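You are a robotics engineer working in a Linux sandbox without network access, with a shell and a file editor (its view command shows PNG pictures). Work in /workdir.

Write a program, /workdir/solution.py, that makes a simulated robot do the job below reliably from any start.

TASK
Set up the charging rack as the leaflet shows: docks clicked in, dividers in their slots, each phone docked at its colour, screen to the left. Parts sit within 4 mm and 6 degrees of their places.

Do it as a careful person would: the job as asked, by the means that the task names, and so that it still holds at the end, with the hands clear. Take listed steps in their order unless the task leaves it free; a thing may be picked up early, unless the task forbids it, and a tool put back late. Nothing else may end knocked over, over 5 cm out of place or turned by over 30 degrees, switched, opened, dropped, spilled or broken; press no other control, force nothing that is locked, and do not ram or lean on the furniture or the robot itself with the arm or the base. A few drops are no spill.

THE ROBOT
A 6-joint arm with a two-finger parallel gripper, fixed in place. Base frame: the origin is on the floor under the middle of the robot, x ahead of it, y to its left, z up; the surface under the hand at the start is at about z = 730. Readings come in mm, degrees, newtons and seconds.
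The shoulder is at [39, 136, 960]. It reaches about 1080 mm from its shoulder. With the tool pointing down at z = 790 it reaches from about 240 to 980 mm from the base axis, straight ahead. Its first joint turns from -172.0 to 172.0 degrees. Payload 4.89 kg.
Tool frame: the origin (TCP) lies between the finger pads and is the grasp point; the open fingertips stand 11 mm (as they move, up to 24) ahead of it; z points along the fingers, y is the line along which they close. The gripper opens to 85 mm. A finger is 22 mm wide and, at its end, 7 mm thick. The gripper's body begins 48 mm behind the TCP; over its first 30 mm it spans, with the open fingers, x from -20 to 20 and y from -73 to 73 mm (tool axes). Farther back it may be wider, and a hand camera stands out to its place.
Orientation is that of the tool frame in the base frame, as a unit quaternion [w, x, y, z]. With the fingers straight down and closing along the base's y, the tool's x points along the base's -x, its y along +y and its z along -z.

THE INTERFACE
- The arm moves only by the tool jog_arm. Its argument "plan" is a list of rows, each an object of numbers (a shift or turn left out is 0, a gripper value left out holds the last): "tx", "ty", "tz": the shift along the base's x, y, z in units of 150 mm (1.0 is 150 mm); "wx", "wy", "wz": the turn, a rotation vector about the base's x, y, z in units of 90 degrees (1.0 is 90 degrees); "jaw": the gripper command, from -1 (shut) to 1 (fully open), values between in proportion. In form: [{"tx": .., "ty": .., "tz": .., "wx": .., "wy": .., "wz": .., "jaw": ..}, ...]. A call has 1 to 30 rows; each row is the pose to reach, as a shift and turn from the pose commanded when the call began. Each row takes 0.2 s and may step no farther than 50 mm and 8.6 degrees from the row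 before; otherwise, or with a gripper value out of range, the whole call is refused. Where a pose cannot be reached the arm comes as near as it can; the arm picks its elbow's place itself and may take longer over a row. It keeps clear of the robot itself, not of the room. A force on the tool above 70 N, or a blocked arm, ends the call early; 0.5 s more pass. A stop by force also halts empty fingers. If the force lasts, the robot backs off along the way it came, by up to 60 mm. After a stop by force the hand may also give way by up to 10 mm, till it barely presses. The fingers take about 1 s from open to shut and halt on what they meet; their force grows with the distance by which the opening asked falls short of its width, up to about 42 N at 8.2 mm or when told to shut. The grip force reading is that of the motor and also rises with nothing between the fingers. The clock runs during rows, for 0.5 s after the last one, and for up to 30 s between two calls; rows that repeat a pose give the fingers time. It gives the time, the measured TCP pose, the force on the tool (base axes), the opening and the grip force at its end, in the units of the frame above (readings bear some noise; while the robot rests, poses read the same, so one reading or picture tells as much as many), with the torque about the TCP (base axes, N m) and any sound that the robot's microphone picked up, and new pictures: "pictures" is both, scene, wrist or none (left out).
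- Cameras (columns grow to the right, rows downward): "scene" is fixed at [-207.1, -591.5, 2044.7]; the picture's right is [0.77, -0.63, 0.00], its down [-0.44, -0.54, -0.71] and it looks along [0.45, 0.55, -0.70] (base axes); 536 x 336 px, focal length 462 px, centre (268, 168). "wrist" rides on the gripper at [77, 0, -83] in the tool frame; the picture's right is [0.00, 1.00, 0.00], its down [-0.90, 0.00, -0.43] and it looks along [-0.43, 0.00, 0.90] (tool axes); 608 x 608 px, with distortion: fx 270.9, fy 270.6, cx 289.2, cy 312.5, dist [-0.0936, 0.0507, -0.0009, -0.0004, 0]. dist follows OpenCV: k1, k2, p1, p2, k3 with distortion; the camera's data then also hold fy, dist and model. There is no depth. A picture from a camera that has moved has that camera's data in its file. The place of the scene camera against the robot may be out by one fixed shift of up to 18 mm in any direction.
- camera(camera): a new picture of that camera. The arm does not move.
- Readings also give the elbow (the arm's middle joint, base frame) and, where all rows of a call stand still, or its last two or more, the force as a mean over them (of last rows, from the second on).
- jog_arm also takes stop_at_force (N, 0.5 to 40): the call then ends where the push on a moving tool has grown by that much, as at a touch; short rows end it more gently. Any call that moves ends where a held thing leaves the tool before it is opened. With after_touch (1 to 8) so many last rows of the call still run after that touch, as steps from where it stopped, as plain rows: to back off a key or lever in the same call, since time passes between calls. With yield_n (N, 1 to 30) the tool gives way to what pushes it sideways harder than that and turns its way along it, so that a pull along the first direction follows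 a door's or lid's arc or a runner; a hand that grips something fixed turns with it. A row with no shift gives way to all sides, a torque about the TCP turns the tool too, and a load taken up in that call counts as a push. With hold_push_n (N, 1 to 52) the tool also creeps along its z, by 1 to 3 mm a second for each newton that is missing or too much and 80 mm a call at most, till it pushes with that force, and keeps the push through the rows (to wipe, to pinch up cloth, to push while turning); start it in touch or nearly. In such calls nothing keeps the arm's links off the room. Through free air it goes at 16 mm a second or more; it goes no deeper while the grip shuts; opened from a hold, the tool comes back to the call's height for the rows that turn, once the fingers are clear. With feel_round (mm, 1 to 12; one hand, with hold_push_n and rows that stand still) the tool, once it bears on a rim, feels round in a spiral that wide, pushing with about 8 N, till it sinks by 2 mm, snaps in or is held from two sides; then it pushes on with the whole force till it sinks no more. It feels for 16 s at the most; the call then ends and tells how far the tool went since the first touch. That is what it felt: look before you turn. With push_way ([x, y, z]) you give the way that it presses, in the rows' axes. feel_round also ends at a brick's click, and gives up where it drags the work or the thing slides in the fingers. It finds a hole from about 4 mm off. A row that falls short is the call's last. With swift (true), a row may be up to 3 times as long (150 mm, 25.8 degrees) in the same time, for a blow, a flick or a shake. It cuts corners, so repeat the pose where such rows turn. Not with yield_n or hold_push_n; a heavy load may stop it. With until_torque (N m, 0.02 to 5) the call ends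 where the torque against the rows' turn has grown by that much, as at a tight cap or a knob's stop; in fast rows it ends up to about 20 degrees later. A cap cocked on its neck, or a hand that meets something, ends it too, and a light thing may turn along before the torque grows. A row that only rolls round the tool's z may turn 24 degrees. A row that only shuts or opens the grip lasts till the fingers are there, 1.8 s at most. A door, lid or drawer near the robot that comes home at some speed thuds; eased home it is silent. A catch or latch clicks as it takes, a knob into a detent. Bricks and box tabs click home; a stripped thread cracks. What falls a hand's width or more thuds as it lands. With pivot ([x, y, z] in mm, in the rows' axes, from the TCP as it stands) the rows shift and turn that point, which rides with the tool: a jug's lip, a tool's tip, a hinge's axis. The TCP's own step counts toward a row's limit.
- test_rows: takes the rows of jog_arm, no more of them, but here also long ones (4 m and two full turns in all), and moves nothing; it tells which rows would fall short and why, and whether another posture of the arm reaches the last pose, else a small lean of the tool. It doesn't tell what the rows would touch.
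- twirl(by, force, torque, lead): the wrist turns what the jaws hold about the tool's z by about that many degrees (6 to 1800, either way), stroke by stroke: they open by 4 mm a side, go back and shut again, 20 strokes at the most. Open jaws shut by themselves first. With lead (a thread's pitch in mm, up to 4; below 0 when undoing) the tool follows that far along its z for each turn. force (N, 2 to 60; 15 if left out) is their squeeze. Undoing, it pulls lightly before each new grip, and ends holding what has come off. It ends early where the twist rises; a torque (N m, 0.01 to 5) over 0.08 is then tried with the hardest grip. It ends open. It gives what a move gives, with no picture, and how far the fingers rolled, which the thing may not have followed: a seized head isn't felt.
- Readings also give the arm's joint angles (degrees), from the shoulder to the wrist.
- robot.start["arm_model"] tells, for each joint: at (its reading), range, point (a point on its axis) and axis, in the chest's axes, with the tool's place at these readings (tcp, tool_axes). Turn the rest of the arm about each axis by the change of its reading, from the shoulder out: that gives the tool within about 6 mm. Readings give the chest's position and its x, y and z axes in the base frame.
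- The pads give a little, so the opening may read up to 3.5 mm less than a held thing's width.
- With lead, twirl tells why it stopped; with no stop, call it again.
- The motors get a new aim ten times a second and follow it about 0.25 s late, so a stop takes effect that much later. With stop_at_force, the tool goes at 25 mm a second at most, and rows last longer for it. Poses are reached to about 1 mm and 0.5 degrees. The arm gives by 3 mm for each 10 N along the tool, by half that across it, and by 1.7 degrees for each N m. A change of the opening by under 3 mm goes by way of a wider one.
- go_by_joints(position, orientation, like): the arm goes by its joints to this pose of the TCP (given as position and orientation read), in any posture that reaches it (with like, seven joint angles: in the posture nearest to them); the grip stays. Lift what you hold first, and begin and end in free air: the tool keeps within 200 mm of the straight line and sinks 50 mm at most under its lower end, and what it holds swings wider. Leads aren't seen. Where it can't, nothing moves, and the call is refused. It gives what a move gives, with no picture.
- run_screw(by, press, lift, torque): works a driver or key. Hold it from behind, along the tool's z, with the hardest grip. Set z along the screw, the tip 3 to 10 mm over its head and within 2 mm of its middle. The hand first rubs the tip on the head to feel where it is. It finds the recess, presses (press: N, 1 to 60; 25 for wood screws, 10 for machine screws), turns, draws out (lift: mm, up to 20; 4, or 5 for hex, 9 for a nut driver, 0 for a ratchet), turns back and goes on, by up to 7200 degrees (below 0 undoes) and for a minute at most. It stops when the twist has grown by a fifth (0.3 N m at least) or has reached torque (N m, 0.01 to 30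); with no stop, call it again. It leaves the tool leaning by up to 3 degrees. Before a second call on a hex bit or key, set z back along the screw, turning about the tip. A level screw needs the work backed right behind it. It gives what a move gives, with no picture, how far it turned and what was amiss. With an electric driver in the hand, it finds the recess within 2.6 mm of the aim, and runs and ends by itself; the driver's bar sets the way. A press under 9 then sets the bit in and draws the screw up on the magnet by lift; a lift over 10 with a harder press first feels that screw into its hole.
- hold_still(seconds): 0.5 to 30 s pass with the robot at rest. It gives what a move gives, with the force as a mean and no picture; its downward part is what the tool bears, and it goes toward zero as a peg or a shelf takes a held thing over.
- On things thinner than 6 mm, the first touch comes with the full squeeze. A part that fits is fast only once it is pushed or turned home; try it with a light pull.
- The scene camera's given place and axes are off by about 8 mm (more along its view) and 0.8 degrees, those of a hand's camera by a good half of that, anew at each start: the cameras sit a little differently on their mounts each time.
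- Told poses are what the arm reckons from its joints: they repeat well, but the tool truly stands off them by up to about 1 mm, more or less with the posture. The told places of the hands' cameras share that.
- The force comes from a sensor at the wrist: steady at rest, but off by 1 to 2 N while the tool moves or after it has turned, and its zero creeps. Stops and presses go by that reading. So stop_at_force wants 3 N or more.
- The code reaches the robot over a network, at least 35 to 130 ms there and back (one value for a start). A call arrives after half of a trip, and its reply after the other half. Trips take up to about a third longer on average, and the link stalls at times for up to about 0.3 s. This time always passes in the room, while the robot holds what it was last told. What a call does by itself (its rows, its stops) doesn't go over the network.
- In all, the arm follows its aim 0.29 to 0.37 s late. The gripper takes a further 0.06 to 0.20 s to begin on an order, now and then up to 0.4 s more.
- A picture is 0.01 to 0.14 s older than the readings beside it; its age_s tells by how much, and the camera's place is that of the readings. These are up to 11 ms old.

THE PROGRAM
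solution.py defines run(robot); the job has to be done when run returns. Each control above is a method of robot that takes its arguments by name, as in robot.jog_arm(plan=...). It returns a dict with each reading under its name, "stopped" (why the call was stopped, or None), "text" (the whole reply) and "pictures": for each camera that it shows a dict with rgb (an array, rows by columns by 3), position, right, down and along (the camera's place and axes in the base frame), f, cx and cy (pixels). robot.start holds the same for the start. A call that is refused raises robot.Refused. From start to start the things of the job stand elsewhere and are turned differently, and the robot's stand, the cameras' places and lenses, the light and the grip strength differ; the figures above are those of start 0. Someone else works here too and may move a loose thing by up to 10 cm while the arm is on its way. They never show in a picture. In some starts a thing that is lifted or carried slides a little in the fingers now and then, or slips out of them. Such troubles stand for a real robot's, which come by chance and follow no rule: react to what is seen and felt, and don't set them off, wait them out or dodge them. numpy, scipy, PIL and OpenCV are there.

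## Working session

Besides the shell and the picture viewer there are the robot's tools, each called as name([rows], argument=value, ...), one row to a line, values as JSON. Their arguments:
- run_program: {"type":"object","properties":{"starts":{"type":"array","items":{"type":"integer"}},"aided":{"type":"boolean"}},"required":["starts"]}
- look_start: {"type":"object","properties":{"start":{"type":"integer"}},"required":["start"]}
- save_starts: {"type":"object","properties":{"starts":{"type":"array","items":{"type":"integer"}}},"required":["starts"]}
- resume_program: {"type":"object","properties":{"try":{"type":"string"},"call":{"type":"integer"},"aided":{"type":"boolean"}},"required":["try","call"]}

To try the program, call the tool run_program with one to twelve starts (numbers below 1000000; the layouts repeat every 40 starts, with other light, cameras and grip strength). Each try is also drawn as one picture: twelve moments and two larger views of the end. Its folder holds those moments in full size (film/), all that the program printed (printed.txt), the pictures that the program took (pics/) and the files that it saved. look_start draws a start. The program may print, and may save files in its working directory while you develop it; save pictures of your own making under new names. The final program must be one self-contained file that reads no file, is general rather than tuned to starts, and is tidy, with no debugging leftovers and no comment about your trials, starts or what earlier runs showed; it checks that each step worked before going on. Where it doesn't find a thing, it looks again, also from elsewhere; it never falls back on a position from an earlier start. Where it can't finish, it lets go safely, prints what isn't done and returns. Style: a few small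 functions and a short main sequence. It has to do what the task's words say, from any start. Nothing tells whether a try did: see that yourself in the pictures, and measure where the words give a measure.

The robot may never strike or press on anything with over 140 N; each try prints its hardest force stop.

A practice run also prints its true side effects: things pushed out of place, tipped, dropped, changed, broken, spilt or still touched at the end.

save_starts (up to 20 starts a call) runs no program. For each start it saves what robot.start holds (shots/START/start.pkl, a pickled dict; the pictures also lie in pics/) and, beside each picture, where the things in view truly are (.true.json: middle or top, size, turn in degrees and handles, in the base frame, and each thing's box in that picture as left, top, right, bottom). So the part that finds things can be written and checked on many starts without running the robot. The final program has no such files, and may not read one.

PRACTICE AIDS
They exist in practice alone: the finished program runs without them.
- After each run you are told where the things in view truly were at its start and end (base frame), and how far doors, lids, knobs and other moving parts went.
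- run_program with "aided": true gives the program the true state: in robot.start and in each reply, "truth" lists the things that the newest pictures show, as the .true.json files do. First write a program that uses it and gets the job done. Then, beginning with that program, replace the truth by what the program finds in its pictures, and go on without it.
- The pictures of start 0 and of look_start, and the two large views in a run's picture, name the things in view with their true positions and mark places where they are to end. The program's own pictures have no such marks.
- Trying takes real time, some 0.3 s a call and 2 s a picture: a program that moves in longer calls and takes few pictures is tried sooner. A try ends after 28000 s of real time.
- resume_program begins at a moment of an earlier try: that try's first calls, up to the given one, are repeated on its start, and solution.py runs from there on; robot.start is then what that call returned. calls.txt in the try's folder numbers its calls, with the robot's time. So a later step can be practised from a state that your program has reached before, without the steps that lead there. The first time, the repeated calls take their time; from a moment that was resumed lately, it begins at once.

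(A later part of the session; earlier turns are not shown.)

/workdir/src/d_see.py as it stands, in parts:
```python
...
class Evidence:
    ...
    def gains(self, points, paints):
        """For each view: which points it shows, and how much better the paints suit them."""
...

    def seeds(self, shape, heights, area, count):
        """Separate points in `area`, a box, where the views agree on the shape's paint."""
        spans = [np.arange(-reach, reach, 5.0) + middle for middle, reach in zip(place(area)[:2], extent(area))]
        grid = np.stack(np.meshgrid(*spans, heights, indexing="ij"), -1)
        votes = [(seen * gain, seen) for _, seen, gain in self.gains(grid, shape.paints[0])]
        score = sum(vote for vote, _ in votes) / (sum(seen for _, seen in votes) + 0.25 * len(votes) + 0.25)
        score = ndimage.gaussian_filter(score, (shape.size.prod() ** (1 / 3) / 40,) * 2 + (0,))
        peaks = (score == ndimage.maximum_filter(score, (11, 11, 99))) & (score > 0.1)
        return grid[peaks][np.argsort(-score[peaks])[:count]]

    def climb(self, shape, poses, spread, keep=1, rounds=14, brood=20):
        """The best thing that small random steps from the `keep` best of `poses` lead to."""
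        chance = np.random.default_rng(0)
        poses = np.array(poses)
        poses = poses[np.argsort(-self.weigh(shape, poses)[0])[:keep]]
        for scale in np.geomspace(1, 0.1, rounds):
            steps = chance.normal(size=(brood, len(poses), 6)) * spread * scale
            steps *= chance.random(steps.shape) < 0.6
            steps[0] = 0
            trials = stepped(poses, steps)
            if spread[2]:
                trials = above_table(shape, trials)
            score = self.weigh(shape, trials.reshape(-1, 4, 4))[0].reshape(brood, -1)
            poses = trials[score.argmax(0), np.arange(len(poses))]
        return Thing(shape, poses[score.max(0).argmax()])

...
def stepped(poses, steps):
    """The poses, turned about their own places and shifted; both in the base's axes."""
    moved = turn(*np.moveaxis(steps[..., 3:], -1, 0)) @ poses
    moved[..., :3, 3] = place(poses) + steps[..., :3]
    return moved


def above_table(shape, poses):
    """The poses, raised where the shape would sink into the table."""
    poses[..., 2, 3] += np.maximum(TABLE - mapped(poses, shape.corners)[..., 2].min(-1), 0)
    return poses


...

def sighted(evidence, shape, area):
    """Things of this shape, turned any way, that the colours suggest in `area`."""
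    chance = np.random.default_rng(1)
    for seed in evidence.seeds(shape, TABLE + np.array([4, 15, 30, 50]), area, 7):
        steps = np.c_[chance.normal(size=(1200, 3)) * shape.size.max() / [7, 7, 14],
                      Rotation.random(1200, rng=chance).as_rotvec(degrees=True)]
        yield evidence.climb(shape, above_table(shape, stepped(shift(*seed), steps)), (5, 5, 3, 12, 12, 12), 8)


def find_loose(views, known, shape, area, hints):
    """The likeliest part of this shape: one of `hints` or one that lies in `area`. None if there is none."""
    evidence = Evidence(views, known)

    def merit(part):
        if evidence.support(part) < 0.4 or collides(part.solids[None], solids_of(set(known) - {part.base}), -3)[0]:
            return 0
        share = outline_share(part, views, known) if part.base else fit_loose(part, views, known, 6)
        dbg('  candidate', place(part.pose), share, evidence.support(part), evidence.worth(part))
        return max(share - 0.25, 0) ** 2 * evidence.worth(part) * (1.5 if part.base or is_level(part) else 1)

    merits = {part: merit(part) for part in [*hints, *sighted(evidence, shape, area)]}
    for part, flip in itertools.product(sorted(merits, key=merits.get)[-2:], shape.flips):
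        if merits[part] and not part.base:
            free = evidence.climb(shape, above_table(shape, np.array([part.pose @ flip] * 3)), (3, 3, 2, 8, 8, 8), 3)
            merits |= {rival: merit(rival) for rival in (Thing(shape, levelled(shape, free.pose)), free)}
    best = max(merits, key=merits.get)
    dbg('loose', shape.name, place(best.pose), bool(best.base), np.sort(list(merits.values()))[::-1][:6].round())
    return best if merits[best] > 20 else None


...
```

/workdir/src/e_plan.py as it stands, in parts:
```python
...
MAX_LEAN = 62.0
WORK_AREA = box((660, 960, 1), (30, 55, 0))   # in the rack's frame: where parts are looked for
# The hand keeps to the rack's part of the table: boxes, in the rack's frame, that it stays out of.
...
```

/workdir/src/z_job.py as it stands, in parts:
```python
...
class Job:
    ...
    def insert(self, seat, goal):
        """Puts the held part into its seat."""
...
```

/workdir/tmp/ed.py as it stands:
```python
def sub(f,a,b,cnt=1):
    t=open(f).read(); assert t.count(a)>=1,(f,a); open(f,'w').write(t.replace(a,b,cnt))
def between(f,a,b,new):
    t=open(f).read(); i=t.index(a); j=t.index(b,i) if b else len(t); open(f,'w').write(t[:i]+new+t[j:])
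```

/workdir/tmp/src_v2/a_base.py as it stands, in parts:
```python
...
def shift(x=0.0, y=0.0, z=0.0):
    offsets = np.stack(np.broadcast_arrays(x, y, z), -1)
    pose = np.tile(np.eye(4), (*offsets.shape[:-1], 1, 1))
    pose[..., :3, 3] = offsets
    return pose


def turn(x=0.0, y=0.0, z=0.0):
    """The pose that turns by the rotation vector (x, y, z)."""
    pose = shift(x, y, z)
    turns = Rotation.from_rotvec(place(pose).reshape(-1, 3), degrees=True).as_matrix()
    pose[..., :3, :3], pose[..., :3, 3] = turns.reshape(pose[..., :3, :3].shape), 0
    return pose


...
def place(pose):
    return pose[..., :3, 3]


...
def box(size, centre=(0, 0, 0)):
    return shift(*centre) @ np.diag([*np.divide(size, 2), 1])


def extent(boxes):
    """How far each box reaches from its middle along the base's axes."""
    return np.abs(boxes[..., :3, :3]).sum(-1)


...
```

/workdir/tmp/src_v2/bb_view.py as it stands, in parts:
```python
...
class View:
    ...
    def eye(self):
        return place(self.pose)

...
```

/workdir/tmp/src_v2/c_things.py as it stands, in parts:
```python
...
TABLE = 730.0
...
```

View /workdir/tmp/m.png

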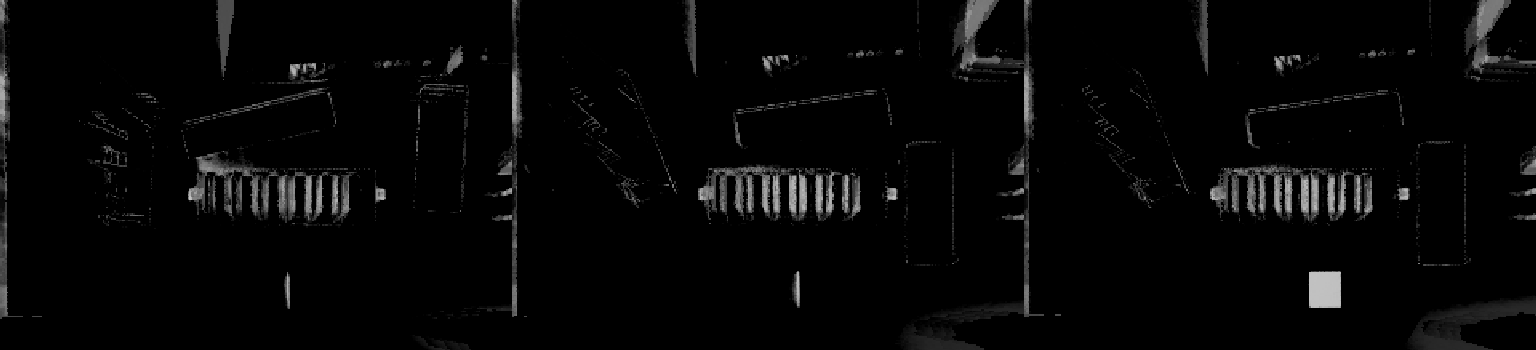

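```bash
cd /workdir && cat > tmp/e1.py <<'E'
import sys; sys.path.insert(0,'tmp')
from ed import *
f='src/d_see.py'
between(f,'    def seeds(','    def climb(','''    def seeds(self, shape, heights, area, count):
        """Separate points in `area`, a box, where the views agree on the shape's paint."""
        spans = [np.arange(-reach, reach, 4.0) + middle for middle, reach in zip(place(area)[:2], extent(area))]
        grid = np.stack(np.meshgrid(*spans, heights, indexing="ij"), -1)
        votes = [(seen * gain, seen) for _, seen, gain in self.gains(grid, shape.paints[0])]
        score = sum(vote for vote, _ in votes) / (sum(seen for _, seen in votes) + 0.25 * len(votes) + 0.25)
        score = ndimage.gaussian_filter(np.maximum(score, 0) ** 2, (shape.size.max() / 50,) * 2 + (0,))
        peaks = (score == ndimage.maximum_filter(score, (19, 19, 99))) & (score > 0.01)
        return grid[peaks][np.argsort(-score[peaks])[:count]]

''')
between(f,'def sighted(','def find_loose(','''def sighted(evidence, shape, area):
    """Things of this shape, turned any way, that the colours suggest in `area`."""
    chance = np.random.default_rng(1)
    for seed in evidence.seeds(shape, TABLE + np.array([4, 15, 30, 50, 75]), area, 12):
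        steps = np.c_[chance.normal(size=(600, 3)) * shape.size.max() / [7, 7, 14],
                      Rotation.random(600, rng=chance).as_rotvec(degrees=True)]
        sides = np.repeat([np.eye(4), turn(x=90), turn(y=90)], 200, axis=0)
        level = shift(*(seed + steps[:, :3] / 2)[:, :2].T) @ turn(z=chance.uniform(0, 360, 600)) @ sides
        poses = above_table(shape, np.concatenate([stepped(shift(*seed), steps), level]))
        yield evidence.climb(shape, poses, (5, 5, 3, 12, 12, 12), 8)


''')
sub('src/e_plan.py','box((660, 960, 1), (30, 55, 0))','box((570, 920, 1), (-5, 50, 0))')
E
python tmp/e1.py;  V=1 ./py tmp/l1.py 014_start250:319 014_start242:393 | cut -c1-150; (./py tmp/l1.py 014_start201:25 014_start206:25 014_start219:25 014_start242:25:316 > tmp/o1 & ./py tmp/l1.py 014_start250:25 014_start277:25 012_start179 > tmp/o2; wait; cat tmp/o1 tmp/o2 | cut -c1-150)
```

```text
014_start250 319 9 views
  candidate [856.8 840.1 825.4] 0.2 0.95 3197.33
  candidate [728.  -93.8 805. ] 0.21 0.32 649.48
  candidate [500.1 317.9 761.6] 0.77 0.82 3926.63
  candidate [571.4 853.3 813. ] 0.37 0.78 1045.76
  candidate [579.6 848.4 813.9] 0.43 0.76 914.78
  candidate [577.9 853.4 813. ] 0.45 0.78 1057.36
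  candidate [582.6 859.9 813.1] 0.2 0.77 857.34
  candidate [581.4 858.9 814. ] 0.33 0.77 999.35
  candidate [500.1 317.9 760.8] 0.84 0.86 4117.25
  candidate [500.1 317.8 761.3] 0.75 0.86 4098.94
  candidate [496.4 317.8 765. ] 0.65 0.58 2971.32
  candidate [496.4 317.8 764.6] 0.68 0.6 3073.07
loose divider [500.1 317.9 760.8] False [2115. 1610. 1522.  867.  706.   45.]
   => divider [500.1 317.9 760.8] lean 0 ('err', array([-0.1,  0.1,  0.2]), 0) 29s
014_start242 393 9 views
  candidate [859.9 796.4 822.8] 0.19 0.92 2948.66
  candidate [500.9 270.3 759.9] 0.84 0.92 4786.89
  candidate [569.9 791.3 819.4] 0.48 0.8 1110.41
  candidate [810.6 773.1 819.8] 0.21 0.74 1779.44
  candidate [570.  788.7 820.4] 0.34 0.79 1053.73
  candidate [569.8 791.6 819.2] 0.46 0.8 1110.32
  candidate [570.2 793.1 820.6] 0.25 0.78 1011.49
  candidate [568.2 796.1 821.4] 0.29 0.78 1067.31
  candidate [500.9 270.3 760.8] 0.87 0.92 4716.51
  candidate [500.9 270.3 759.9] 0.84 0.92 4786.17
  candidate [497.1 270.4 764.9] 0.65 0.68 3624.29
  candidate [497.1 270.3 764.9] 0.65 0.67 3546.66
loose divider [500.9 270.3 760.8] False [2686. 2490. 2458.  877.  830.   59.]
   => divider [500.9 270.3 760.8] lean 0 ('err', array([ 0.1, -1.3,  0.2]), 180) 26s
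Still running in the background as job /tmp/bash_jobs.1000/5c3c8dc7e9de (pid 5697).
```

```bash
cd /workdir && cat tmp/o1 tmp/o2 | grep -v "^    loose" | cut -c1-130
```

```text
014_start201 25 5 views
  candidate [620.6 435.3 751.3] 0.96 0.93 2557.35
  candidate [747.9 724.4 823.4] 0.34 0.85 1030.09
  candidate [580.6 573.5 752.3] 0.25 0.41 318.26
  candidate [882.7 359.4 769.1] 0.38 0.75 213.18
  candidate [ 627.2 -204.3  820.9] 0.18 0.55 357.36
  candidate [746.3 720.7 825.2] 0.33 0.83 1024.16
  candidate [744.9 718.2 825.8] 0.39 0.85 1061.37
  candidate [746.2 718.9 823.9] 0.35 0.84 1020.52
  candidate [744.9 719.9 824. ] 0.36 0.85 1046.9
  candidate [746.3 721.7 821.6] 0.33 0.83 988.72
  candidate [746.7 721.7 822.5] 0.35 0.83 1010.66
  candidate [748.5 723.5 821.5] 0.36 0.83 933.91
  candidate [747.1 724.2 821.7] 0.34 0.82 984.45
  candidate [620.7 435.3 751.3] 0.98 0.93 2550.39
  candidate [620.8 435.9 749.6] 0.98 0.95 2546.72
  candidate [621.3 439.1 748. ] 0.44 0.58 1774.67
  candidate [621.2 436.2 748.7] 0.62 0.64 1913.97
  candidate [620.8 435.7 750.8] 0.84 0.93 2525.62
  candidate [620.9 435.9 749.8] 0.85 0.94 2493.89
  candidate [621.2 438.6 750. ] 0.47 0.6 1897.11
  candidate [621.1 435.8 749.7] 0.54 0.63 1913.9
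loose dock [620.7 435.3 751.3] False [2012. 1943. 1339. 1300.  902.  263.]
   => dock [620.7 435.3 746.8] lean 0 ('err', array([0.3, 1.7, 0.2]), 0) 57s
014_start206 25 5 views
  candidate [863.1 625.9 739.4] 0.82 0.95 3056.15
  candidate [927.   15.4 750.4] 0.37 0.68 623.03
  candidate [856.9 891.1 804.1] 0.41 0.82 962.15
  candidate [978.  250.9 773.7] 0.64 0.88 599.05
  candidate [730.8 -56.4 811.9] 0.23 0.64 485.99
  candidate [981.  250.3 777.7] 0.67 0.86 619.44
  candidate [983.5 254.9 776.5] 0.5 0.62 392.68
  candidate [987.  252.6 775.7] 0.65 0.69 543.64
  candidate [983.4 254.6 775.2] 0.48 0.78 394.69
  candidate [988.6 252.1 774.5] 0.65 0.88 576.86
  candidate [863.4 626.2 738.9] 0.81 0.95 3069.11
  candidate [863.6 626.4 738. ] 0.86 0.95 3018.24
  candidate [861.6 624.  742.4] 0.7 0.94 2939.93
  candidate [861.9 624.7 741.3] 0.72 0.94 2965.16
  candidate [862.9 625.4 738.9] 0.6 0.91 2853.73
  candidate [863.2 625.8 738.7] 0.71 0.93 2837.38
  candidate [858.2 619.9 751.4] 0.3 0.86 2640.9
  candidate [859.  620.8 748.5] 0.42 0.85 2725.54
loose dock [863.1 625.9 739.4] False [1471. 1450. 1110.  896.  662.  601.]
   => dock [860.4 622.3 739.4] lean 90 ('err', array([ 0.6, -1.3, -0.4]), 90) 45s
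014_start219 25 5 views
  candidate [886.1  96.1 738.8] 0.7 0.95 3068.58
  candidate [881.6 445.6 752.1] 0.79 0.93 2601.75
  candidate [980.  -92.6 749.3] 0.31 0.58 454.9
  candidate [906.2 786.8 808.5] 0.32 0.86 1064.12
  candidate [ 776.3 -152.8  821.5] 0.19 0.57 413.34
  candidate [886.   96.5 738.9] 0.7 0.93 3006.28
  candidate [886.3  96.1 738.6] 0.72 0.95 3078.16
  candidate [884.4  97.5 742.4] 0.68 0.96 2937.26
  candidate [884.6  97.4 741.5] 0.71 0.95 2976.97
  candidate [885.6  96.8 738.9] 0.6 0.89 2892.69
  candidate [884.9  97.5 740.8] 0.68 0.91 2939.86
  candidate [881.4  99.2 751.5] 0.39 0.79 2410.86
  candidate [881.   99.1 750.2] 0.46 0.84 2652.46
  candidate [881.8 445.7 752.4] 0.81 0.92 2596.86
  candidate [881.9 445.9 751.4] 0.8 0.93 2601.6
  candidate [880.6 448.6 752.1] 0.39 0.43 1479.4
  candidate [879.9 448.2 751.7] 0.36 0.42 1470.81
  candidate [881.9 445.8 751.5] 0.94 0.93 2639.56
  candidate [881.8 445.7 751.4] 0.92 0.93 2671.49
  candidate [883.4 442.8 753.6] 0.4 0.41 1436.26
  candidate [883.3 442.9 752.3] 0.43 0.46 1583.62
loose dock [881.9 445.8 751.5] False [1897. 1228. 1197.  930.  799.  796.]
   => dock [881.9 445.8 747. ] lean 0 ('err', array([ 0.1, -0.8,  0. ]), 0) 49s
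  candidate [886.1  96.1 738.8] 0.7 0.95 3068.58
  candidate [973.3 -91.3 749.7] 0.46 0.62 380.23
  candidate [912.1 795.9 799.5] 0.38 0.85 1052.99
  candidate [ 780.2 -163.4  811.1] 0.21 0.56 389.46
  candidate [911.  798.2 800.6] 0.25 0.86 990.51
  candidate [911.3 796.4 799.7] 0.34 0.86 1058.12
  candidate [908.  796.2 801.4] 0.27 0.81 949.53
  candidate [910.2 795.9 800.4] 0.39 0.86 1016.92
  candidate [908.1 798.2 802.2] 0.31 0.84 915.54
  candidate [909.8 796.2 800.6] 0.37 0.83 993.94
  candidate [909.2 796.7 803.1] 0.27 0.84 1000.58
  candidate [910.1 795.2 802. ] 0.34 0.88 1066.99
  candidate [886.   96.5 738.9] 0.7 0.93 3006.28
  candidate [886.3  96.1 738.6] 0.72 0.95 3078.16
  candidate [884.4  97.5 742.4] 0.68 0.96 2937.26
  candidate [884.6  97.4 741.5] 0.71 0.95 2976.97
  candidate [885.6  96.8 738.9] 0.6 0.89 2892.69
  candidate [884.9  97.5 740.8] 0.68 0.91 2939.86
  candidate [881.4  99.2 751.5] 0.39 0.79 2410.86
  candidate [881.   99.1 750.2] 0.46 0.84 2652.46
loose dock [886.   96.5 738.9] False [930. 796. 681. 630. 625. 546.]
   => dock [882.3  99.1 738.9] lean 90 ('err', array([-49.3, 178.9,  17.1]), 0) 40s
014_start242 25 5 views
  candidate [820.6 405.8 752.6] 0.81 0.94 2660.37
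  candidate [850.2  77.8 751.4] 0.92 0.91 1738.0
  candidate [928.7 -91.7 751.5] 0.39 0.67 579.92
  candidate [857.1 783.1 817.6] 0.27 0.81 839.86
  candidate [ 724.9 -150.9  820.8] 0.19 0.63 440.73
  candidate [850.1  77.8 751.4] 0.92 0.91 1743.88
  candidate [850.2  77.6 752. ] 0.85 0.92 1745.71
  candidate [851.8  76.4 747.8] 0.42 0.59 1268.06
  candidate [821.1 406.1 752.1] 0.83 0.94 2667.75
  candidate [820.1 408.  749. ] 0.49 0.67 2221.66
  candidate [821.  405.9 752.2] 0.79 0.96 2834.83
  candidate [819.2 408.  750.1] 0.4 0.69 2321.38
loose dock [821.1 406.1 752.1] False [899. 832. 832. 779. 776. 623.]
   => dock [820.9 407.9 756.2] lean 156 ('err', array([ 0.1, -4.9, -8.2]), 24) 28s
  candidate [850.   77.9 751.5] 0.91 0.91 1742.12
  candidate [932.2 -87.5 746.8] 0.35 0.66 575.08
  candidate [848.9 779.  819.8] 0.27 0.81 848.07
  candidate [ 733.3 -164.6  807.9] 0.24 0.59 443.72
  candidate [931.5 -92.5 748.2] 0.34 0.63 546.13
  candidate [930.8 -91.1 748.6] 0.34 0.67 576.68
  candidate [929.7 -92.6 749.7] 0.42 0.62 496.58
  candidate [930.4 -91.3 749.7] 0.39 0.63 507.44
  candidate [928.8 -92.2 750.5] 0.37 0.52 407.69
  candidate [928.3 -91.7 750.6] 0.4 0.58 466.56
  candidate [929.8 -85.7 750.7] 0.28 0.41 402.48
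  candidate [850.1  77.8 751.3] 0.91 0.91 1739.66
  candidate [854.1  77.7 747.2] 0.35 0.66 1373.66
  candidate [850.2  77.6 752. ] 0.84 0.92 1745.27
loose dock [850.   77.9 751.5] False [768. 766. 617.  23.  13.  10.]
   => dock [849.7  79.6 747.3] lean 22 ('err', array([-34.7, 184.4,   8.7]), 0) 34s
014_start242 316 9 views
  candidate [501.  242.4 731.3] 0.95 0.97 15919.02
  candidate [858.5 797.6 821. ] 0.19 0.92 2941.49
  candidate [ 726.4 -148.1  801.2] 0.23 0.26 566.05
  candidate [569.8 790.9 819.4] 0.45 0.8 1124.6
  candidate [823.4 788.6 814.1] 0.17 0.78 2135.22
  candidate [570.1 793.2 818.5] 0.36 0.78 1002.24
  candidate [570.5 792.8 818.1] 0.49 0.79 1092.99
  candidate [572.  791.6 821.8] 0.2 0.73 961.46
  candidate [570.7 793.6 821.9] 0.21 0.78 1054.94
  candidate [500.9 242.5 731.8] 0.91 0.98 16019.74
  candidate [501.  242.4 731.4] 0.95 0.97 15920.77
  candidate [497.1 246.6 731.9] 0.44 0.78 12938.83
  candidate [497.  244.9 737.5] 0.56 0.82 13176.23
loose divider [501.  242.4 731.3] False [11607. 10391.  7739.  1275.   669.    62.]
   => divider [501.  242.4 731.3] lean 89 ('err', array([-0. , -1.4,  0.7]), 90) 30s
014_start250 25 5 views
  candidate [793.5 166.4 754. ] 0.86 0.96 3036.67
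  candidate [747.5 541.4 740.7] 0.67 0.91 2778.78
  candidate [857.  831.9 817.7] 0.27 0.87 1072.18
  candidate [984.2 437.6 768.4] 0.43 0.89 462.78
  candidate [ 732.5 -105.2  809.8] 0.18 0.53 332.25
  candidate [747.7 542.4 739.1] 0.52 0.92 2779.23
  candidate [747.3 541.3 740.8] 0.64 0.92 2784.93
  candidate [746.1 541.8 742.5] 0.46 0.92 2278.21
  candidate [748.  540.9 742.7] 0.49 0.89 2656.99
  candidate [747.7 542.6 739. ] 0.48 0.84 2520.49
  candidate [747.6 541.8 740.5] 0.52 0.85 2554.69
  candidate [745.9 539.  751.4] 0.36 0.88 2095.42
  candidate [745.8 540.1 747.1] 0.37 0.83 2398.71
  candidate [793.8 165.7 751.6] 0.81 0.95 3008.12
  candidate [793.5 166.3 754. ] 0.87 0.95 3037.06
  candidate [795.3 164.  753.5] 0.46 0.69 2435.5
  candidate [793.9 165.2 752.6] 0.47 0.79 2547.81
  candidate [793.7 165.9 753.1] 0.74 0.96 2999.71
  candidate [793.5 166.2 753.8] 0.75 0.95 2930.11
  candidate [795.3 164.1 752.8] 0.42 0.67 2311.84
  candidate [794.3 165.2 751.8] 0.54 0.81 2624.77
loose dock [793.8 165.7 751.6] False [1428. 1153. 1122. 1084.  747.  489.]
   => dock [793.8 165.7 747.1] lean 0 ('err', array([  9.2, 231.3,   8.9]), 0) 51s
  candidate [747.5 541.3 741. ] 0.61 0.91 2788.73
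  candidate [850.5 826.2 821.9] 0.27 0.87 1097.33
  candidate [994.7 435.3 761. ] 0.35 0.84 446.13
  candidate [ 735.2 -119.5  804.9] 0.23 0.55 362.99
  candidate [999.6 436.1 762.2] 0.24 0.87 389.32
  candidate [995.  434.6 761.3] 0.39 0.83 434.05
  candidate [989.9 434.5 762. ] 0.1 0.85 362.79
  candidate [991.3 433.6 762.5] 0.52 0.89 461.27
  candidate [1000.6  436.8  761. ] 0.43 0.87 394.77
  candidate [996.  433.6 760.5] 0.53 0.86 463.53
  candidate [997.  434.3 760.3] 0.56 0.87 369.25
  candidate [995.8 433.  759.5] 0.68 0.88 428.0
  candidate [747.7 542.4 739.1] 0.51 0.92 2780.06
  candidate [747.5 541.5 740.6] 0.66 0.92 2791.49
  candidate [746.7 542.6 742.5] 0.46 0.93 2302.67
  candidate [748.  541.  742.6] 0.48 0.89 2659.44
  candidate [747.7 542.6 739. ] 0.48 0.84 2519.22
  candidate [747.5 541.3 741.5] 0.49 0.84 2566.58
  candidate [746.  539.1 751.4] 0.37 0.88 2091.93
  candidate [746.4 540.3 746. ] 0.35 0.85 2473.68
loose dock [747.5 541.5 740.6] False [478. 362. 292. 198. 147. 146.]
   => dock [750.3 538.1 740.8] lean 92 ('err', array([ 0.7,  0.9, -1.8]), 90) 45s
014_start277 25 5 views
  candidate [899.7 576.2 740.4] 0.63 0.93 2794.01
  candidate [788.5 583.6 750.4] 0.97 0.93 2940.6
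  candidate [844.8 232.2 750.9] 0.89 0.92 2132.81
  candidate [844.9 232.2 750.8] 0.89 0.91 2119.79
  candidate [854.4 924.1 825.4] 0.22 0.88 1196.33
  candidate [727.7 -10.  815.1] 0.26 0.56 411.82
  candidate [844.7 232.3 751.3] 0.89 0.92 2124.02
  candidate [844.9 232.2 750.8] 0.89 0.91 2121.56
  candidate [845.2 235.2 749.9] 0.28 0.56 1459.38
  candidate [846.8 233.6 748.4] 0.37 0.62 1610.65
  candidate [844.5 232.6 752.1] 0.75 0.91 2048.18
  candidate [844.8 232.2 751.2] 0.82 0.91 2031.6
  candidate [844.7 232.2 748.7] 0.34 0.54 1379.39
  candidate [845.3 231.9 750.4] 0.45 0.62 1576.69
  candidate [788.2 583.4 751.4] 0.97 0.93 2971.62
  candidate [788.5 583.6 750.5] 0.97 0.93 2942.6
  candidate [791.4 582.2 751.6] 0.5 0.61 2230.12
  candidate [788.3 584.2 750.6] 0.49 0.6 2140.09
  candidate [788.1 583.4 752.6] 0.79 0.93 2943.85
  candidate [788.4 583.5 751.1] 0.85 0.93 2857.51
  candidate [791.2 582.2 751.7] 0.52 0.6 2115.99
  candidate [788.7 583.6 751.2] 0.52 0.66 2316.74
loose dock [788.2 583.4 751.4] False [2323. 1534. 1533. 1312. 1310. 1306.]
   => dock [788.2 583.4 746.9] lean 0 ('err', array([0.8, 0.6, 0.1]), 0) 34s
  candidate [899.7 576.2 740.4] 0.63 0.93 2794.01
  candidate [844.8 232.2 750.9] 0.89 0.92 2129.9
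  candidate [844.8 232.2 750.9] 0.89 0.92 2135.33
  candidate [854.2 925.4 825.3] 0.27 0.89 1189.03
  candidate [727.1   0.  816. ] 0.27 0.55 405.96
  candidate [844.7 232.3 751.3] 0.89 0.92 2124.79
  candidate [844.8 232.2 750.9] 0.89 0.92 2131.66
  candidate [844.5 232.3 748.9] 0.34 0.54 1388.27
  candidate [844.9 231.8 750.9] 0.43 0.61 1540.03
  candidate [844.7 232.4 751.6] 0.8 0.91 2044.49
  candidate [844.9 232.1 751.1] 0.81 0.91 2025.79
  candidate [845.6 234.9 749.4] 0.28 0.55 1438.08
  candidate [846.9 233.8 747.8] 0.43 0.64 1612.39
  candidate [844.7 232.3 751.3] 0.89 0.92 2124.01
  candidate [844.9 232.2 750.8] 0.89 0.91 2120.97
  candidate [845.3 232.7 749.6] 0.25 0.55 1397.92
  candidate [847.  233.8 747.6] 0.42 0.64 1618.48
  candidate [844.4 232.7 752.4] 0.73 0.92 2044.5
  candidate [844.8 232.2 751.2] 0.82 0.91 2034.56
  candidate [844.5 232.3 748.9] 0.35 0.54 1380.03
  candidate [845.  231.8 750.9] 0.43 0.62 1547.15
loose dock [844.9 232.2 750.8] False [1313. 1306. 1302. 1301. 1298. 1296.]
   => dock [844.9 232.2 746.3] lean 0 ('err', array([ -7.9, 276.8,   9.7]), 0) 29s
  candidate [899.7 576.2 740.4] 0.63 0.93 2794.01
  candidate [928.8  56.4 746.3] 0.44 0.67 554.67
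  candidate [852.8 922.6 826.7] 0.24 0.89 1201.3
  candidate [728.5  -5.3 814. ] 0.26 0.57 402.83
  candidate [929.4  56.3 745.8] 0.42 0.67 553.24
  candidate [927.   57.  749.9] 0.43 0.59 467.29
  candidate [924.5  56.7 752.1] 0.34 0.4 346.98
  candidate [900.8 576.6 738.9] 0.64 0.93 2779.22
  candidate [900.2 576.4 739.7] 0.63 0.93 2775.33
  candidate [897.6 576.5 742.4] 0.57 0.92 2697.04
  candidate [897.6 576.6 742.3] 0.56 0.92 2713.23
  candidate [898.3 576.7 739. ] 0.54 0.91 2745.69
  candidate [898.3 576.6 739.8] 0.57 0.91 2715.57
  candidate [891.4 575.8 751.5] 0.3 0.81 2356.18
  candidate [890.3 575.8 751.4] 0.29 0.78 2412.99
loose dock [900.8 576.6 738.9] False [643. 402. 400. 394. 351. 274.]
   => dock [896.3 576.6 738.9] lean 90 ('err', array([0.7, 0.4, 0.1]), 90) 32s
012_start179 25 5 views
  candidate [887.3  95.1 739.6] 0.72 0.94 2970.49
  candidate [882.1 444.6 753.3] 0.78 0.93 2640.54
  candidate [906.  785.7 815.7] 0.26 0.88 1131.72
  candidate [887.4  95.1 739. ] 0.7 0.92 2909.02
  candidate [887.3  95.1 739.5] 0.71 0.93 2942.52
  candidate [886.1  96.4 742.5] 0.66 0.95 2810.52
  candidate [885.7  96.6 743. ] 0.67 0.94 2864.8
  candidate [887.3  95.3 739. ] 0.59 0.9 2821.64
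  candidate [886.1  96.5 741.6] 0.66 0.91 2863.24
  candidate [882.6 100.4 751.4] 0.3 0.87 2607.62
  candidate [882.8  98.6 749. ] 0.49 0.84 2693.68
  candidate [882.2 444.7 754.6] 0.7 0.92 2638.33
  candidate [882.7 445.1 752.7] 0.79 0.93 2627.22
  candidate [880.7 447.6 754.6] 0.34 0.45 1558.21
  candidate [880.6 447.4 754.6] 0.34 0.45 1568.29
  candidate [882.9 445.3 751.6] 0.91 0.94 2686.16
  candidate [882.6 445.  752.4] 0.92 0.94 2705.3
  candidate [885.2 443.2 752.8] 0.41 0.51 1720.37
  candidate [884.6 442.7 753.3] 0.45 0.52 1771.06
loose dock [882.6 445.  752.4] False [1847. 1749. 1169.  891.  790.  750.]
   => dock [882.6 445.1 747.9] lean 0 ('err', array([-0.6, -0.1, -0.9]), 0) 30s
  candidate [887.3  95.1 739.6] 0.72 0.94 2970.49
  candidate [906.6 787.2 812.8] 0.28 0.85 1094.57
  candidate [ 783.2 -159.4  811.1] 0.21 0.56 366.37
  candidate [903.4 785.4 814.5] 0.27 0.85 1097.5
  candidate [902.1 785.2 814.8] 0.26 0.87 1131.54
  candidate [905.3 785.5 813. ] 0.31 0.86 1074.01
  candidate [904.5 784.3 812.8] 0.35 0.87 1090.99
  candidate [902.9 785.  814.4] 0.33 0.85 1076.3
  candidate [901.6 784.3 814.5] 0.33 0.85 1072.78
  candidate [900.7 787.2 817.2] 0.36 0.87 1012.76
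  candidate [901.4 788.5 818.3] 0.34 0.87 1075.82
  candidate [887.4  95.1 739. ] 0.7 0.92 2909.02
  candidate [887.3  95.1 739.5] 0.71 0.93 2942.52
  candidate [886.1  96.4 742.5] 0.66 0.95 2810.52
  candidate [885.7  96.6 743. ] 0.67 0.94 2864.8
  candidate [887.3  95.3 739. ] 0.59 0.9 2821.64
  candidate [886.1  96.5 741.6] 0.66 0.91 2863.24
  candidate [882.6 100.4 751.4] 0.3 0.87 2607.62
  candidate [882.8  98.6 749. ] 0.49 0.84 2693.68
loose dock [887.4  95.1 739. ] False [891. 702. 654. 632. 500. 481.]
   => dock [883.7  97.7 739. ] lean 90 ('err', array([-50.7, 180.3,  17. ]), 0) 33s
012_start179 75 9 views
  candidate [532.4 267.9 739.7] 0.79 0.96 7792.84
  candidate [913.5 800.1 799.1] 0.29 0.86 1284.77
  candidate [497.2  -8.9 774.6] 0.14 0.89 634.95
  candidate [600.7 774.4 810. ] 0.29 0.61 328.19
  candidate [511.9 -80.6 768.7] 0.07 0.87 510.78
  candidate [427.6  40.1 765.8] 0.05 0.76 604.76
  candidate [502.8 631.8 825.6] 0.54 0.66 249.81
  candidate [507.7 628.  827.1] 0.55 0.64 266.66
  candidate [505.6 627.6 828.5] 0.3 0.45 196.62
  candidate [506.2 628.6 827.1] 0.63 0.65 275.33
  candidate [510.4 624.8 828.1] 0.13 0.46 202.66
  candidate [509.8 624.5 828.3] 0.64 0.8 307.3
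  candidate [505.2 624.6 827.5] 0.29 0.44 210.14
  candidate [506.  625.2 826.7] 0.62 0.59 264.66
  candidate [532.6 267.8 739. ] 0.65 0.96 7858.56
  candidate [532.3 267.9 739.9] 0.81 0.96 7772.67
  candidate [529.5 267.7 742.4] 0.5 0.93 6650.46
  candidate [531.5 267.8 742.3] 0.6 0.92 7267.43
  candidate [532.4 267.8 738.9] 0.45 0.87 7260.24
  candidate [532.1 267.9 738.9] 0.67 0.87 7075.74
  candidate [531.7 266.1 751.6] 0.27 0.71 5132.53
  candidate [531.2 267.7 746. ] 0.38 0.87 6712.6
loose dock [532.3 267.9 739.9] False [2431. 2294. 1878. 1236.  878.  600.]
   => dock [536.8 268.  740.3] lean 95 ('err', array([193.2, 127. ,  18.7]), 0) 72s
012_start179 110 9 views
  candidate [510.6 278.3 741. ] 0.66 0.94 7830.84
  candidate [907.9 795.  803.3] 0.23 0.85 1255.64
  candidate [509.8 -94.5 771.1] 0.08 0.88 495.92
  candidate [496.    4.6 772.6] 0.0 0.9 717.01
  candidate [590.5 776.9 809.3] 0.31 0.57 300.05
  candidate [420.4  32.8 761.6] 0.08 0.73 563.34
  candidate [508.6 655.  818.8] 0.52 0.53 246.82
  candidate [432.6  76.6 801.4] 0.34 0.87 539.22
  candidate [494.3 708.9 798.2] 0.42 0.33 112.9
  candidate [508.7 647.1 821.2] 0.55 0.66 281.79
  candidate [508.2 648.2 821.9] 0.57 0.59 254.72
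  candidate [507.  649.9 822.6] 0.21 0.4 184.89
  candidate [509.  650.  821.4] 0.52 0.64 274.54
  candidate [506.3 650.9 821.2] 0.44 0.6 259.94
  candidate [510.9 278.3 739. ] 0.68 0.97 7936.3
  candidate [510.8 278.3 739.2] 0.71 0.96 7915.22
  candidate [508.3 279.2 742.5] 0.43 0.94 6513.29
  candidate [509.8 278.5 742.3] 0.52 0.92 7393.53
  candidate [510.2 278.5 738.9] 0.63 0.86 7083.48
  candidate [510.3 278.5 738.4] 0.63 0.86 7055.84
  candidate [508.8 278.2 746.3] 0.4 0.82 6903.93
  candidate [507.7 279.1 743.5] 0.43 0.77 6805.89
loose dock [510.9 278.3 739. ] False [2172. 1979. 1691. 1512. 1040.  529.]
   => dock [515.1 276.7 739. ] lean 90 ('err', array([214.9, 118.3,  20. ]), 0) 44s
012_start179 375 5 views
loose blue phone [711.5 527.6 796.7] True [0 0 0 0 0 0]
   => NONE blue phone 3s
012_start179 571 9 views
  candidate [730.4 269.4 770.3] 0.16 0.61 458.44
  candidate [730.6 219.4 770.4] 0.29 0.45 451.24
  candidate [1016.9  442.9  780.8] 0.21 0.91 1243.92
  candidate [1011.4  503.9  830.7] 0.09 0.84 1804.25
  candidate [740.5 212.7 785.4] 0.18 0.58 751.24
  candidate [636.7 171.2 747.9] 0.18 0.65 1122.98
loose divider [730.6 219.4 770.4] True [1. 0. 0. 0. 0. 0.]
   => NONE divider 14s
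  candidate [730.4 269.4 770.3] 0.16 0.61 458.44
  candidate [730.6 219.4 770.4] 0.29 0.45 451.24
  candidate [1016.9  442.9  780.8] 0.21 0.91 1243.92
  candidate [1011.4  503.9  830.7] 0.09 0.84 1804.25
  candidate [740.5 212.7 785.4] 0.18 0.58 751.24
  candidate [636.7 171.2 747.9] 0.18 0.65 1122.98
loose divider [730.6 219.4 770.4] True [1. 0. 0. 0. 0. 0.]
   => NONE divider 14s
loose green phone [711.9 527.4 797.2] True [0 0 0 0 0 0]
   => NONE green phone 4s
  candidate [1037.3   27.9  795.9] 0.26 0.6 1071.59
  candidate [1009.4  512.5  835.9] 0.08 0.79 2789.19
  candidate [1044.9  468.4  800.3] 0.14 0.77 1812.84
  candidate [449.3 -21.7 787.9] 0.1 0.54 629.31
  candidate [490.   88.5 809.2] 0.06 0.52 1386.04
  candidate [623.7 212.4 793.8] 0.1 0.36 633.67
  candidate [1036.7   27.9  797.1] 0.23 0.58 1061.26
  candidate [1036.7   27.9  797.1] 0.3 0.56 1017.05
loose white phone [1036.7   27.9  797.1] False [2. 0. 0. 0. 0. 0.]
   => NONE white phone 23s
  candidate [625.2 168.4 754.5] 0.4 0.68 3935.35
  candidate [627.8 163.4 745.3] 0.72 0.85 5030.88
  candidate [625.9 163.4 748.7] 0.56 0.53 1613.06
  candidate [628.  163.4 745.3] 0.65 0.84 4817.73
  candidate [625.9 163.4 748.7] 0.58 0.53 1619.19
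loose purple phone [627.8 163.4 745.3] False [1134.  763.  174.  154.   89.    0.]
   => purple phone [627.8 163.4 745.3] lean 102 ('err', array([-0.8,  1.6,  1.7]), 101) 7s
012_start179 621 9 views
  candidate [730.4 269.4 770.3] 0.23 0.6 461.03
  candidate [730.6 219.4 770.4] 0.3 0.47 503.15
  candidate [721.1 444.1 767.7] 0.23 0.77 4365.15
  candidate [1020.7  503.4  828.2] 0.07 0.85 1743.94
  candidate [1036.7   14.4  808.5] 0.05 0.72 1179.59
  candidate [635.5 177.2 756.7] 0.17 0.61 1112.41
loose divider [730.6 219.4 770.4] True [2. 0. 0. 0. 0. 0.]
   => NONE divider 20s
  candidate [730.4 269.4 770.3] 0.23 0.6 461.03
  candidate [730.6 219.4 770.4] 0.3 0.47 503.15
  candidate [721.1 444.1 767.7] 0.23 0.77 4365.15
  candidate [1020.7  503.4  828.2] 0.07 0.85 1743.94
  candidate [1036.7   14.4  808.5] 0.05 0.72 1179.59
  candidate [635.5 177.2 756.7] 0.17 0.61 1112.41
loose divider [730.6 219.4 770.4] True [2. 0. 0. 0. 0. 0.]
   => NONE divider 21s
loose green phone [711.9 527.4 797.2] True [0 0 0 0 0 0]
   => NONE green phone 6s
  candidate [1015.1  507.9  832.2] 0.08 0.76 2635.5
  candidate [456.4 -24.4 788.7] 0.04 0.62 670.35
  candidate [491.4  78.8 810.8] 0.05 0.58 1448.2
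loose white phone [711.9 527.4 797.2] True [0. 0. 0. 0. 0. 0.]
   => NONE white phone 33s
loose purple phone [711.9 527.4 797.2] True [0 0 0 0 0 0]
   => NONE purple phone 6s
012_start179 671 9 views
  candidate [730.4 269.4 770.3] 0.16 0.6 444.29
  candidate [730.6 219.4 770.4] 0.35 0.45 445.76
  candidate [723.3 451.1 776.2] 0.14 0.8 4325.32
  candidate [1020.8  444.4  778.1] 0.24 0.83 1211.85
  candidate [1012.6  496.7  829.3] 0.1 0.86 1813.05
  candidate [743.7 218.8 782.7] 0.14 0.65 852.32
  candidate [636.1 175.2 755. ] 0.12 0.68 1294.59
loose divider [730.6 219.4 770.4] True [6. 0. 0. 0. 0. 0.]
   => NONE divider 18s
  candidate [730.4 269.4 770.3] 0.16 0.6 444.29
  candidate [730.6 219.4 770.4] 0.35 0.45 445.76
  candidate [723.3 451.1 776.2] 0.14 0.8 4325.32
  candidate [1020.8  444.4  778.1] 0.24 0.83 1211.85
  candidate [1012.6  496.7  829.3] 0.1 0.86 1813.05
  candidate [743.7 218.8 782.7] 0.14 0.65 852.32
  candidate [636.1 175.2 755. ] 0.12 0.68 1294.59
loose divider [730.6 219.4 770.4] True [6. 0. 0. 0. 0. 0.]
   => NONE divider 19s
loose green phone [711.9 527.4 797.2] True [0 0 0 0 0 0]
   => NONE green phone 6s
  candidate [1025.6  524.8  837.4] 0.06 0.85 2651.45
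  candidate [456.3 -19.7 789. ] 0.03 0.62 699.52
  candidate [492.5  84.4 805.7] 0.06 0.56 1398.91
  candidate [628.7 210.6 793.5] 0.08 0.46 968.88
loose white phone [711.9 527.4 797.2] True [0. 0. 0. 0. 0. 0.]
   => NONE white phone 30s
  candidate [624.6 168.8 754.3] 0.38 0.68 4013.6
  candidate [627.7 163.6 745.3] 0.74 0.86 5214.2
  candidate [626.2 166.8 753.3] 0.41 0.48 1488.82
  candidate [627.8 163.6 745.2] 0.62 0.84 4902.73
  candidate [626.3 166.8 753.3] 0.42 0.48 1487.54
loose purple phone [627.7 163.6 745.3] False [1233.  686.   73.   41.   37.    0.]
   => purple phone [627.7 163.6 745.3] lean 102 ('err', array([-0.7,  1.4,  1.7]), 101) 10s
012_start179 721 9 views
  candidate [730.4 269.4 770.3] 0.2 0.6 446.26
  candidate [730.6 219.4 770.4] 0.28 0.41 444.53
  candidate [716.2 453.1 772.7] 0.22 0.81 4382.29
  candidate [1033.5  457.7  789.1] 0.16 0.84 1271.84
  candidate [1032.6  499.9  825.1] 0.05 0.86 1718.39
  candidate [1035.1   29.7  777.3] 0.28 0.72 1055.3
  candidate [743.3 214.6 788.8] 0.25 0.51 737.36
  candidate [635.9 173.8 752.6] 0.12 0.58 1024.45
loose divider [1035.1   29.7  777.3] False [1. 1. 0. 0. 0. 0.]
   => NONE divider 19s
  candidate [730.4 269.4 770.3] 0.2 0.6 446.26
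  candidate [730.6 219.4 770.4] 0.28 0.41 444.53
  candidate [716.2 453.1 772.7] 0.22 0.81 4382.29
  candidate [1033.5  457.7  789.1] 0.16 0.84 1271.84
  candidate [1032.6  499.9  825.1] 0.05 0.86 1718.39
  candidate [1035.1   29.7  777.3] 0.28 0.72 1055.3
  candidate [743.3 214.6 788.8] 0.25 0.51 737.36
  candidate [635.9 173.8 752.6] 0.12 0.58 1024.45
loose divider [1035.1   29.7  777.3] False [1. 1. 0. 0. 0. 0.]
   => NONE divider 20s
loose green phone [711.9 527.4 797.2] True [0 0 0 0 0 0]
   => NONE green phone 6s
  candidate [729.5 190.1 810.3] 0.77 0.85 2236.53
  candidate [1023.5  522.1  837.7] 0.06 0.87 2826.78
  candidate [1029.2  478.2  809.3] 0.15 0.7 1891.49
  candidate [490.   86.9 814.5] 0.07 0.51 1367.51
  candidate [448.6 -20.  792.5] 0.12 0.79 587.34
loose white phone [729.5 190.1 810.3] False [613.   0.   0.   0.   0.   0.]
   => white phone [729.5 190.1 810.3] lean 165 ('err', array([0.5, 0.9, 1.7]), 15) 29s
loose purple phone [711.9 527.4 797.2] True [0 0 0 0 0 0]
   => NONE purple phone 5s
```

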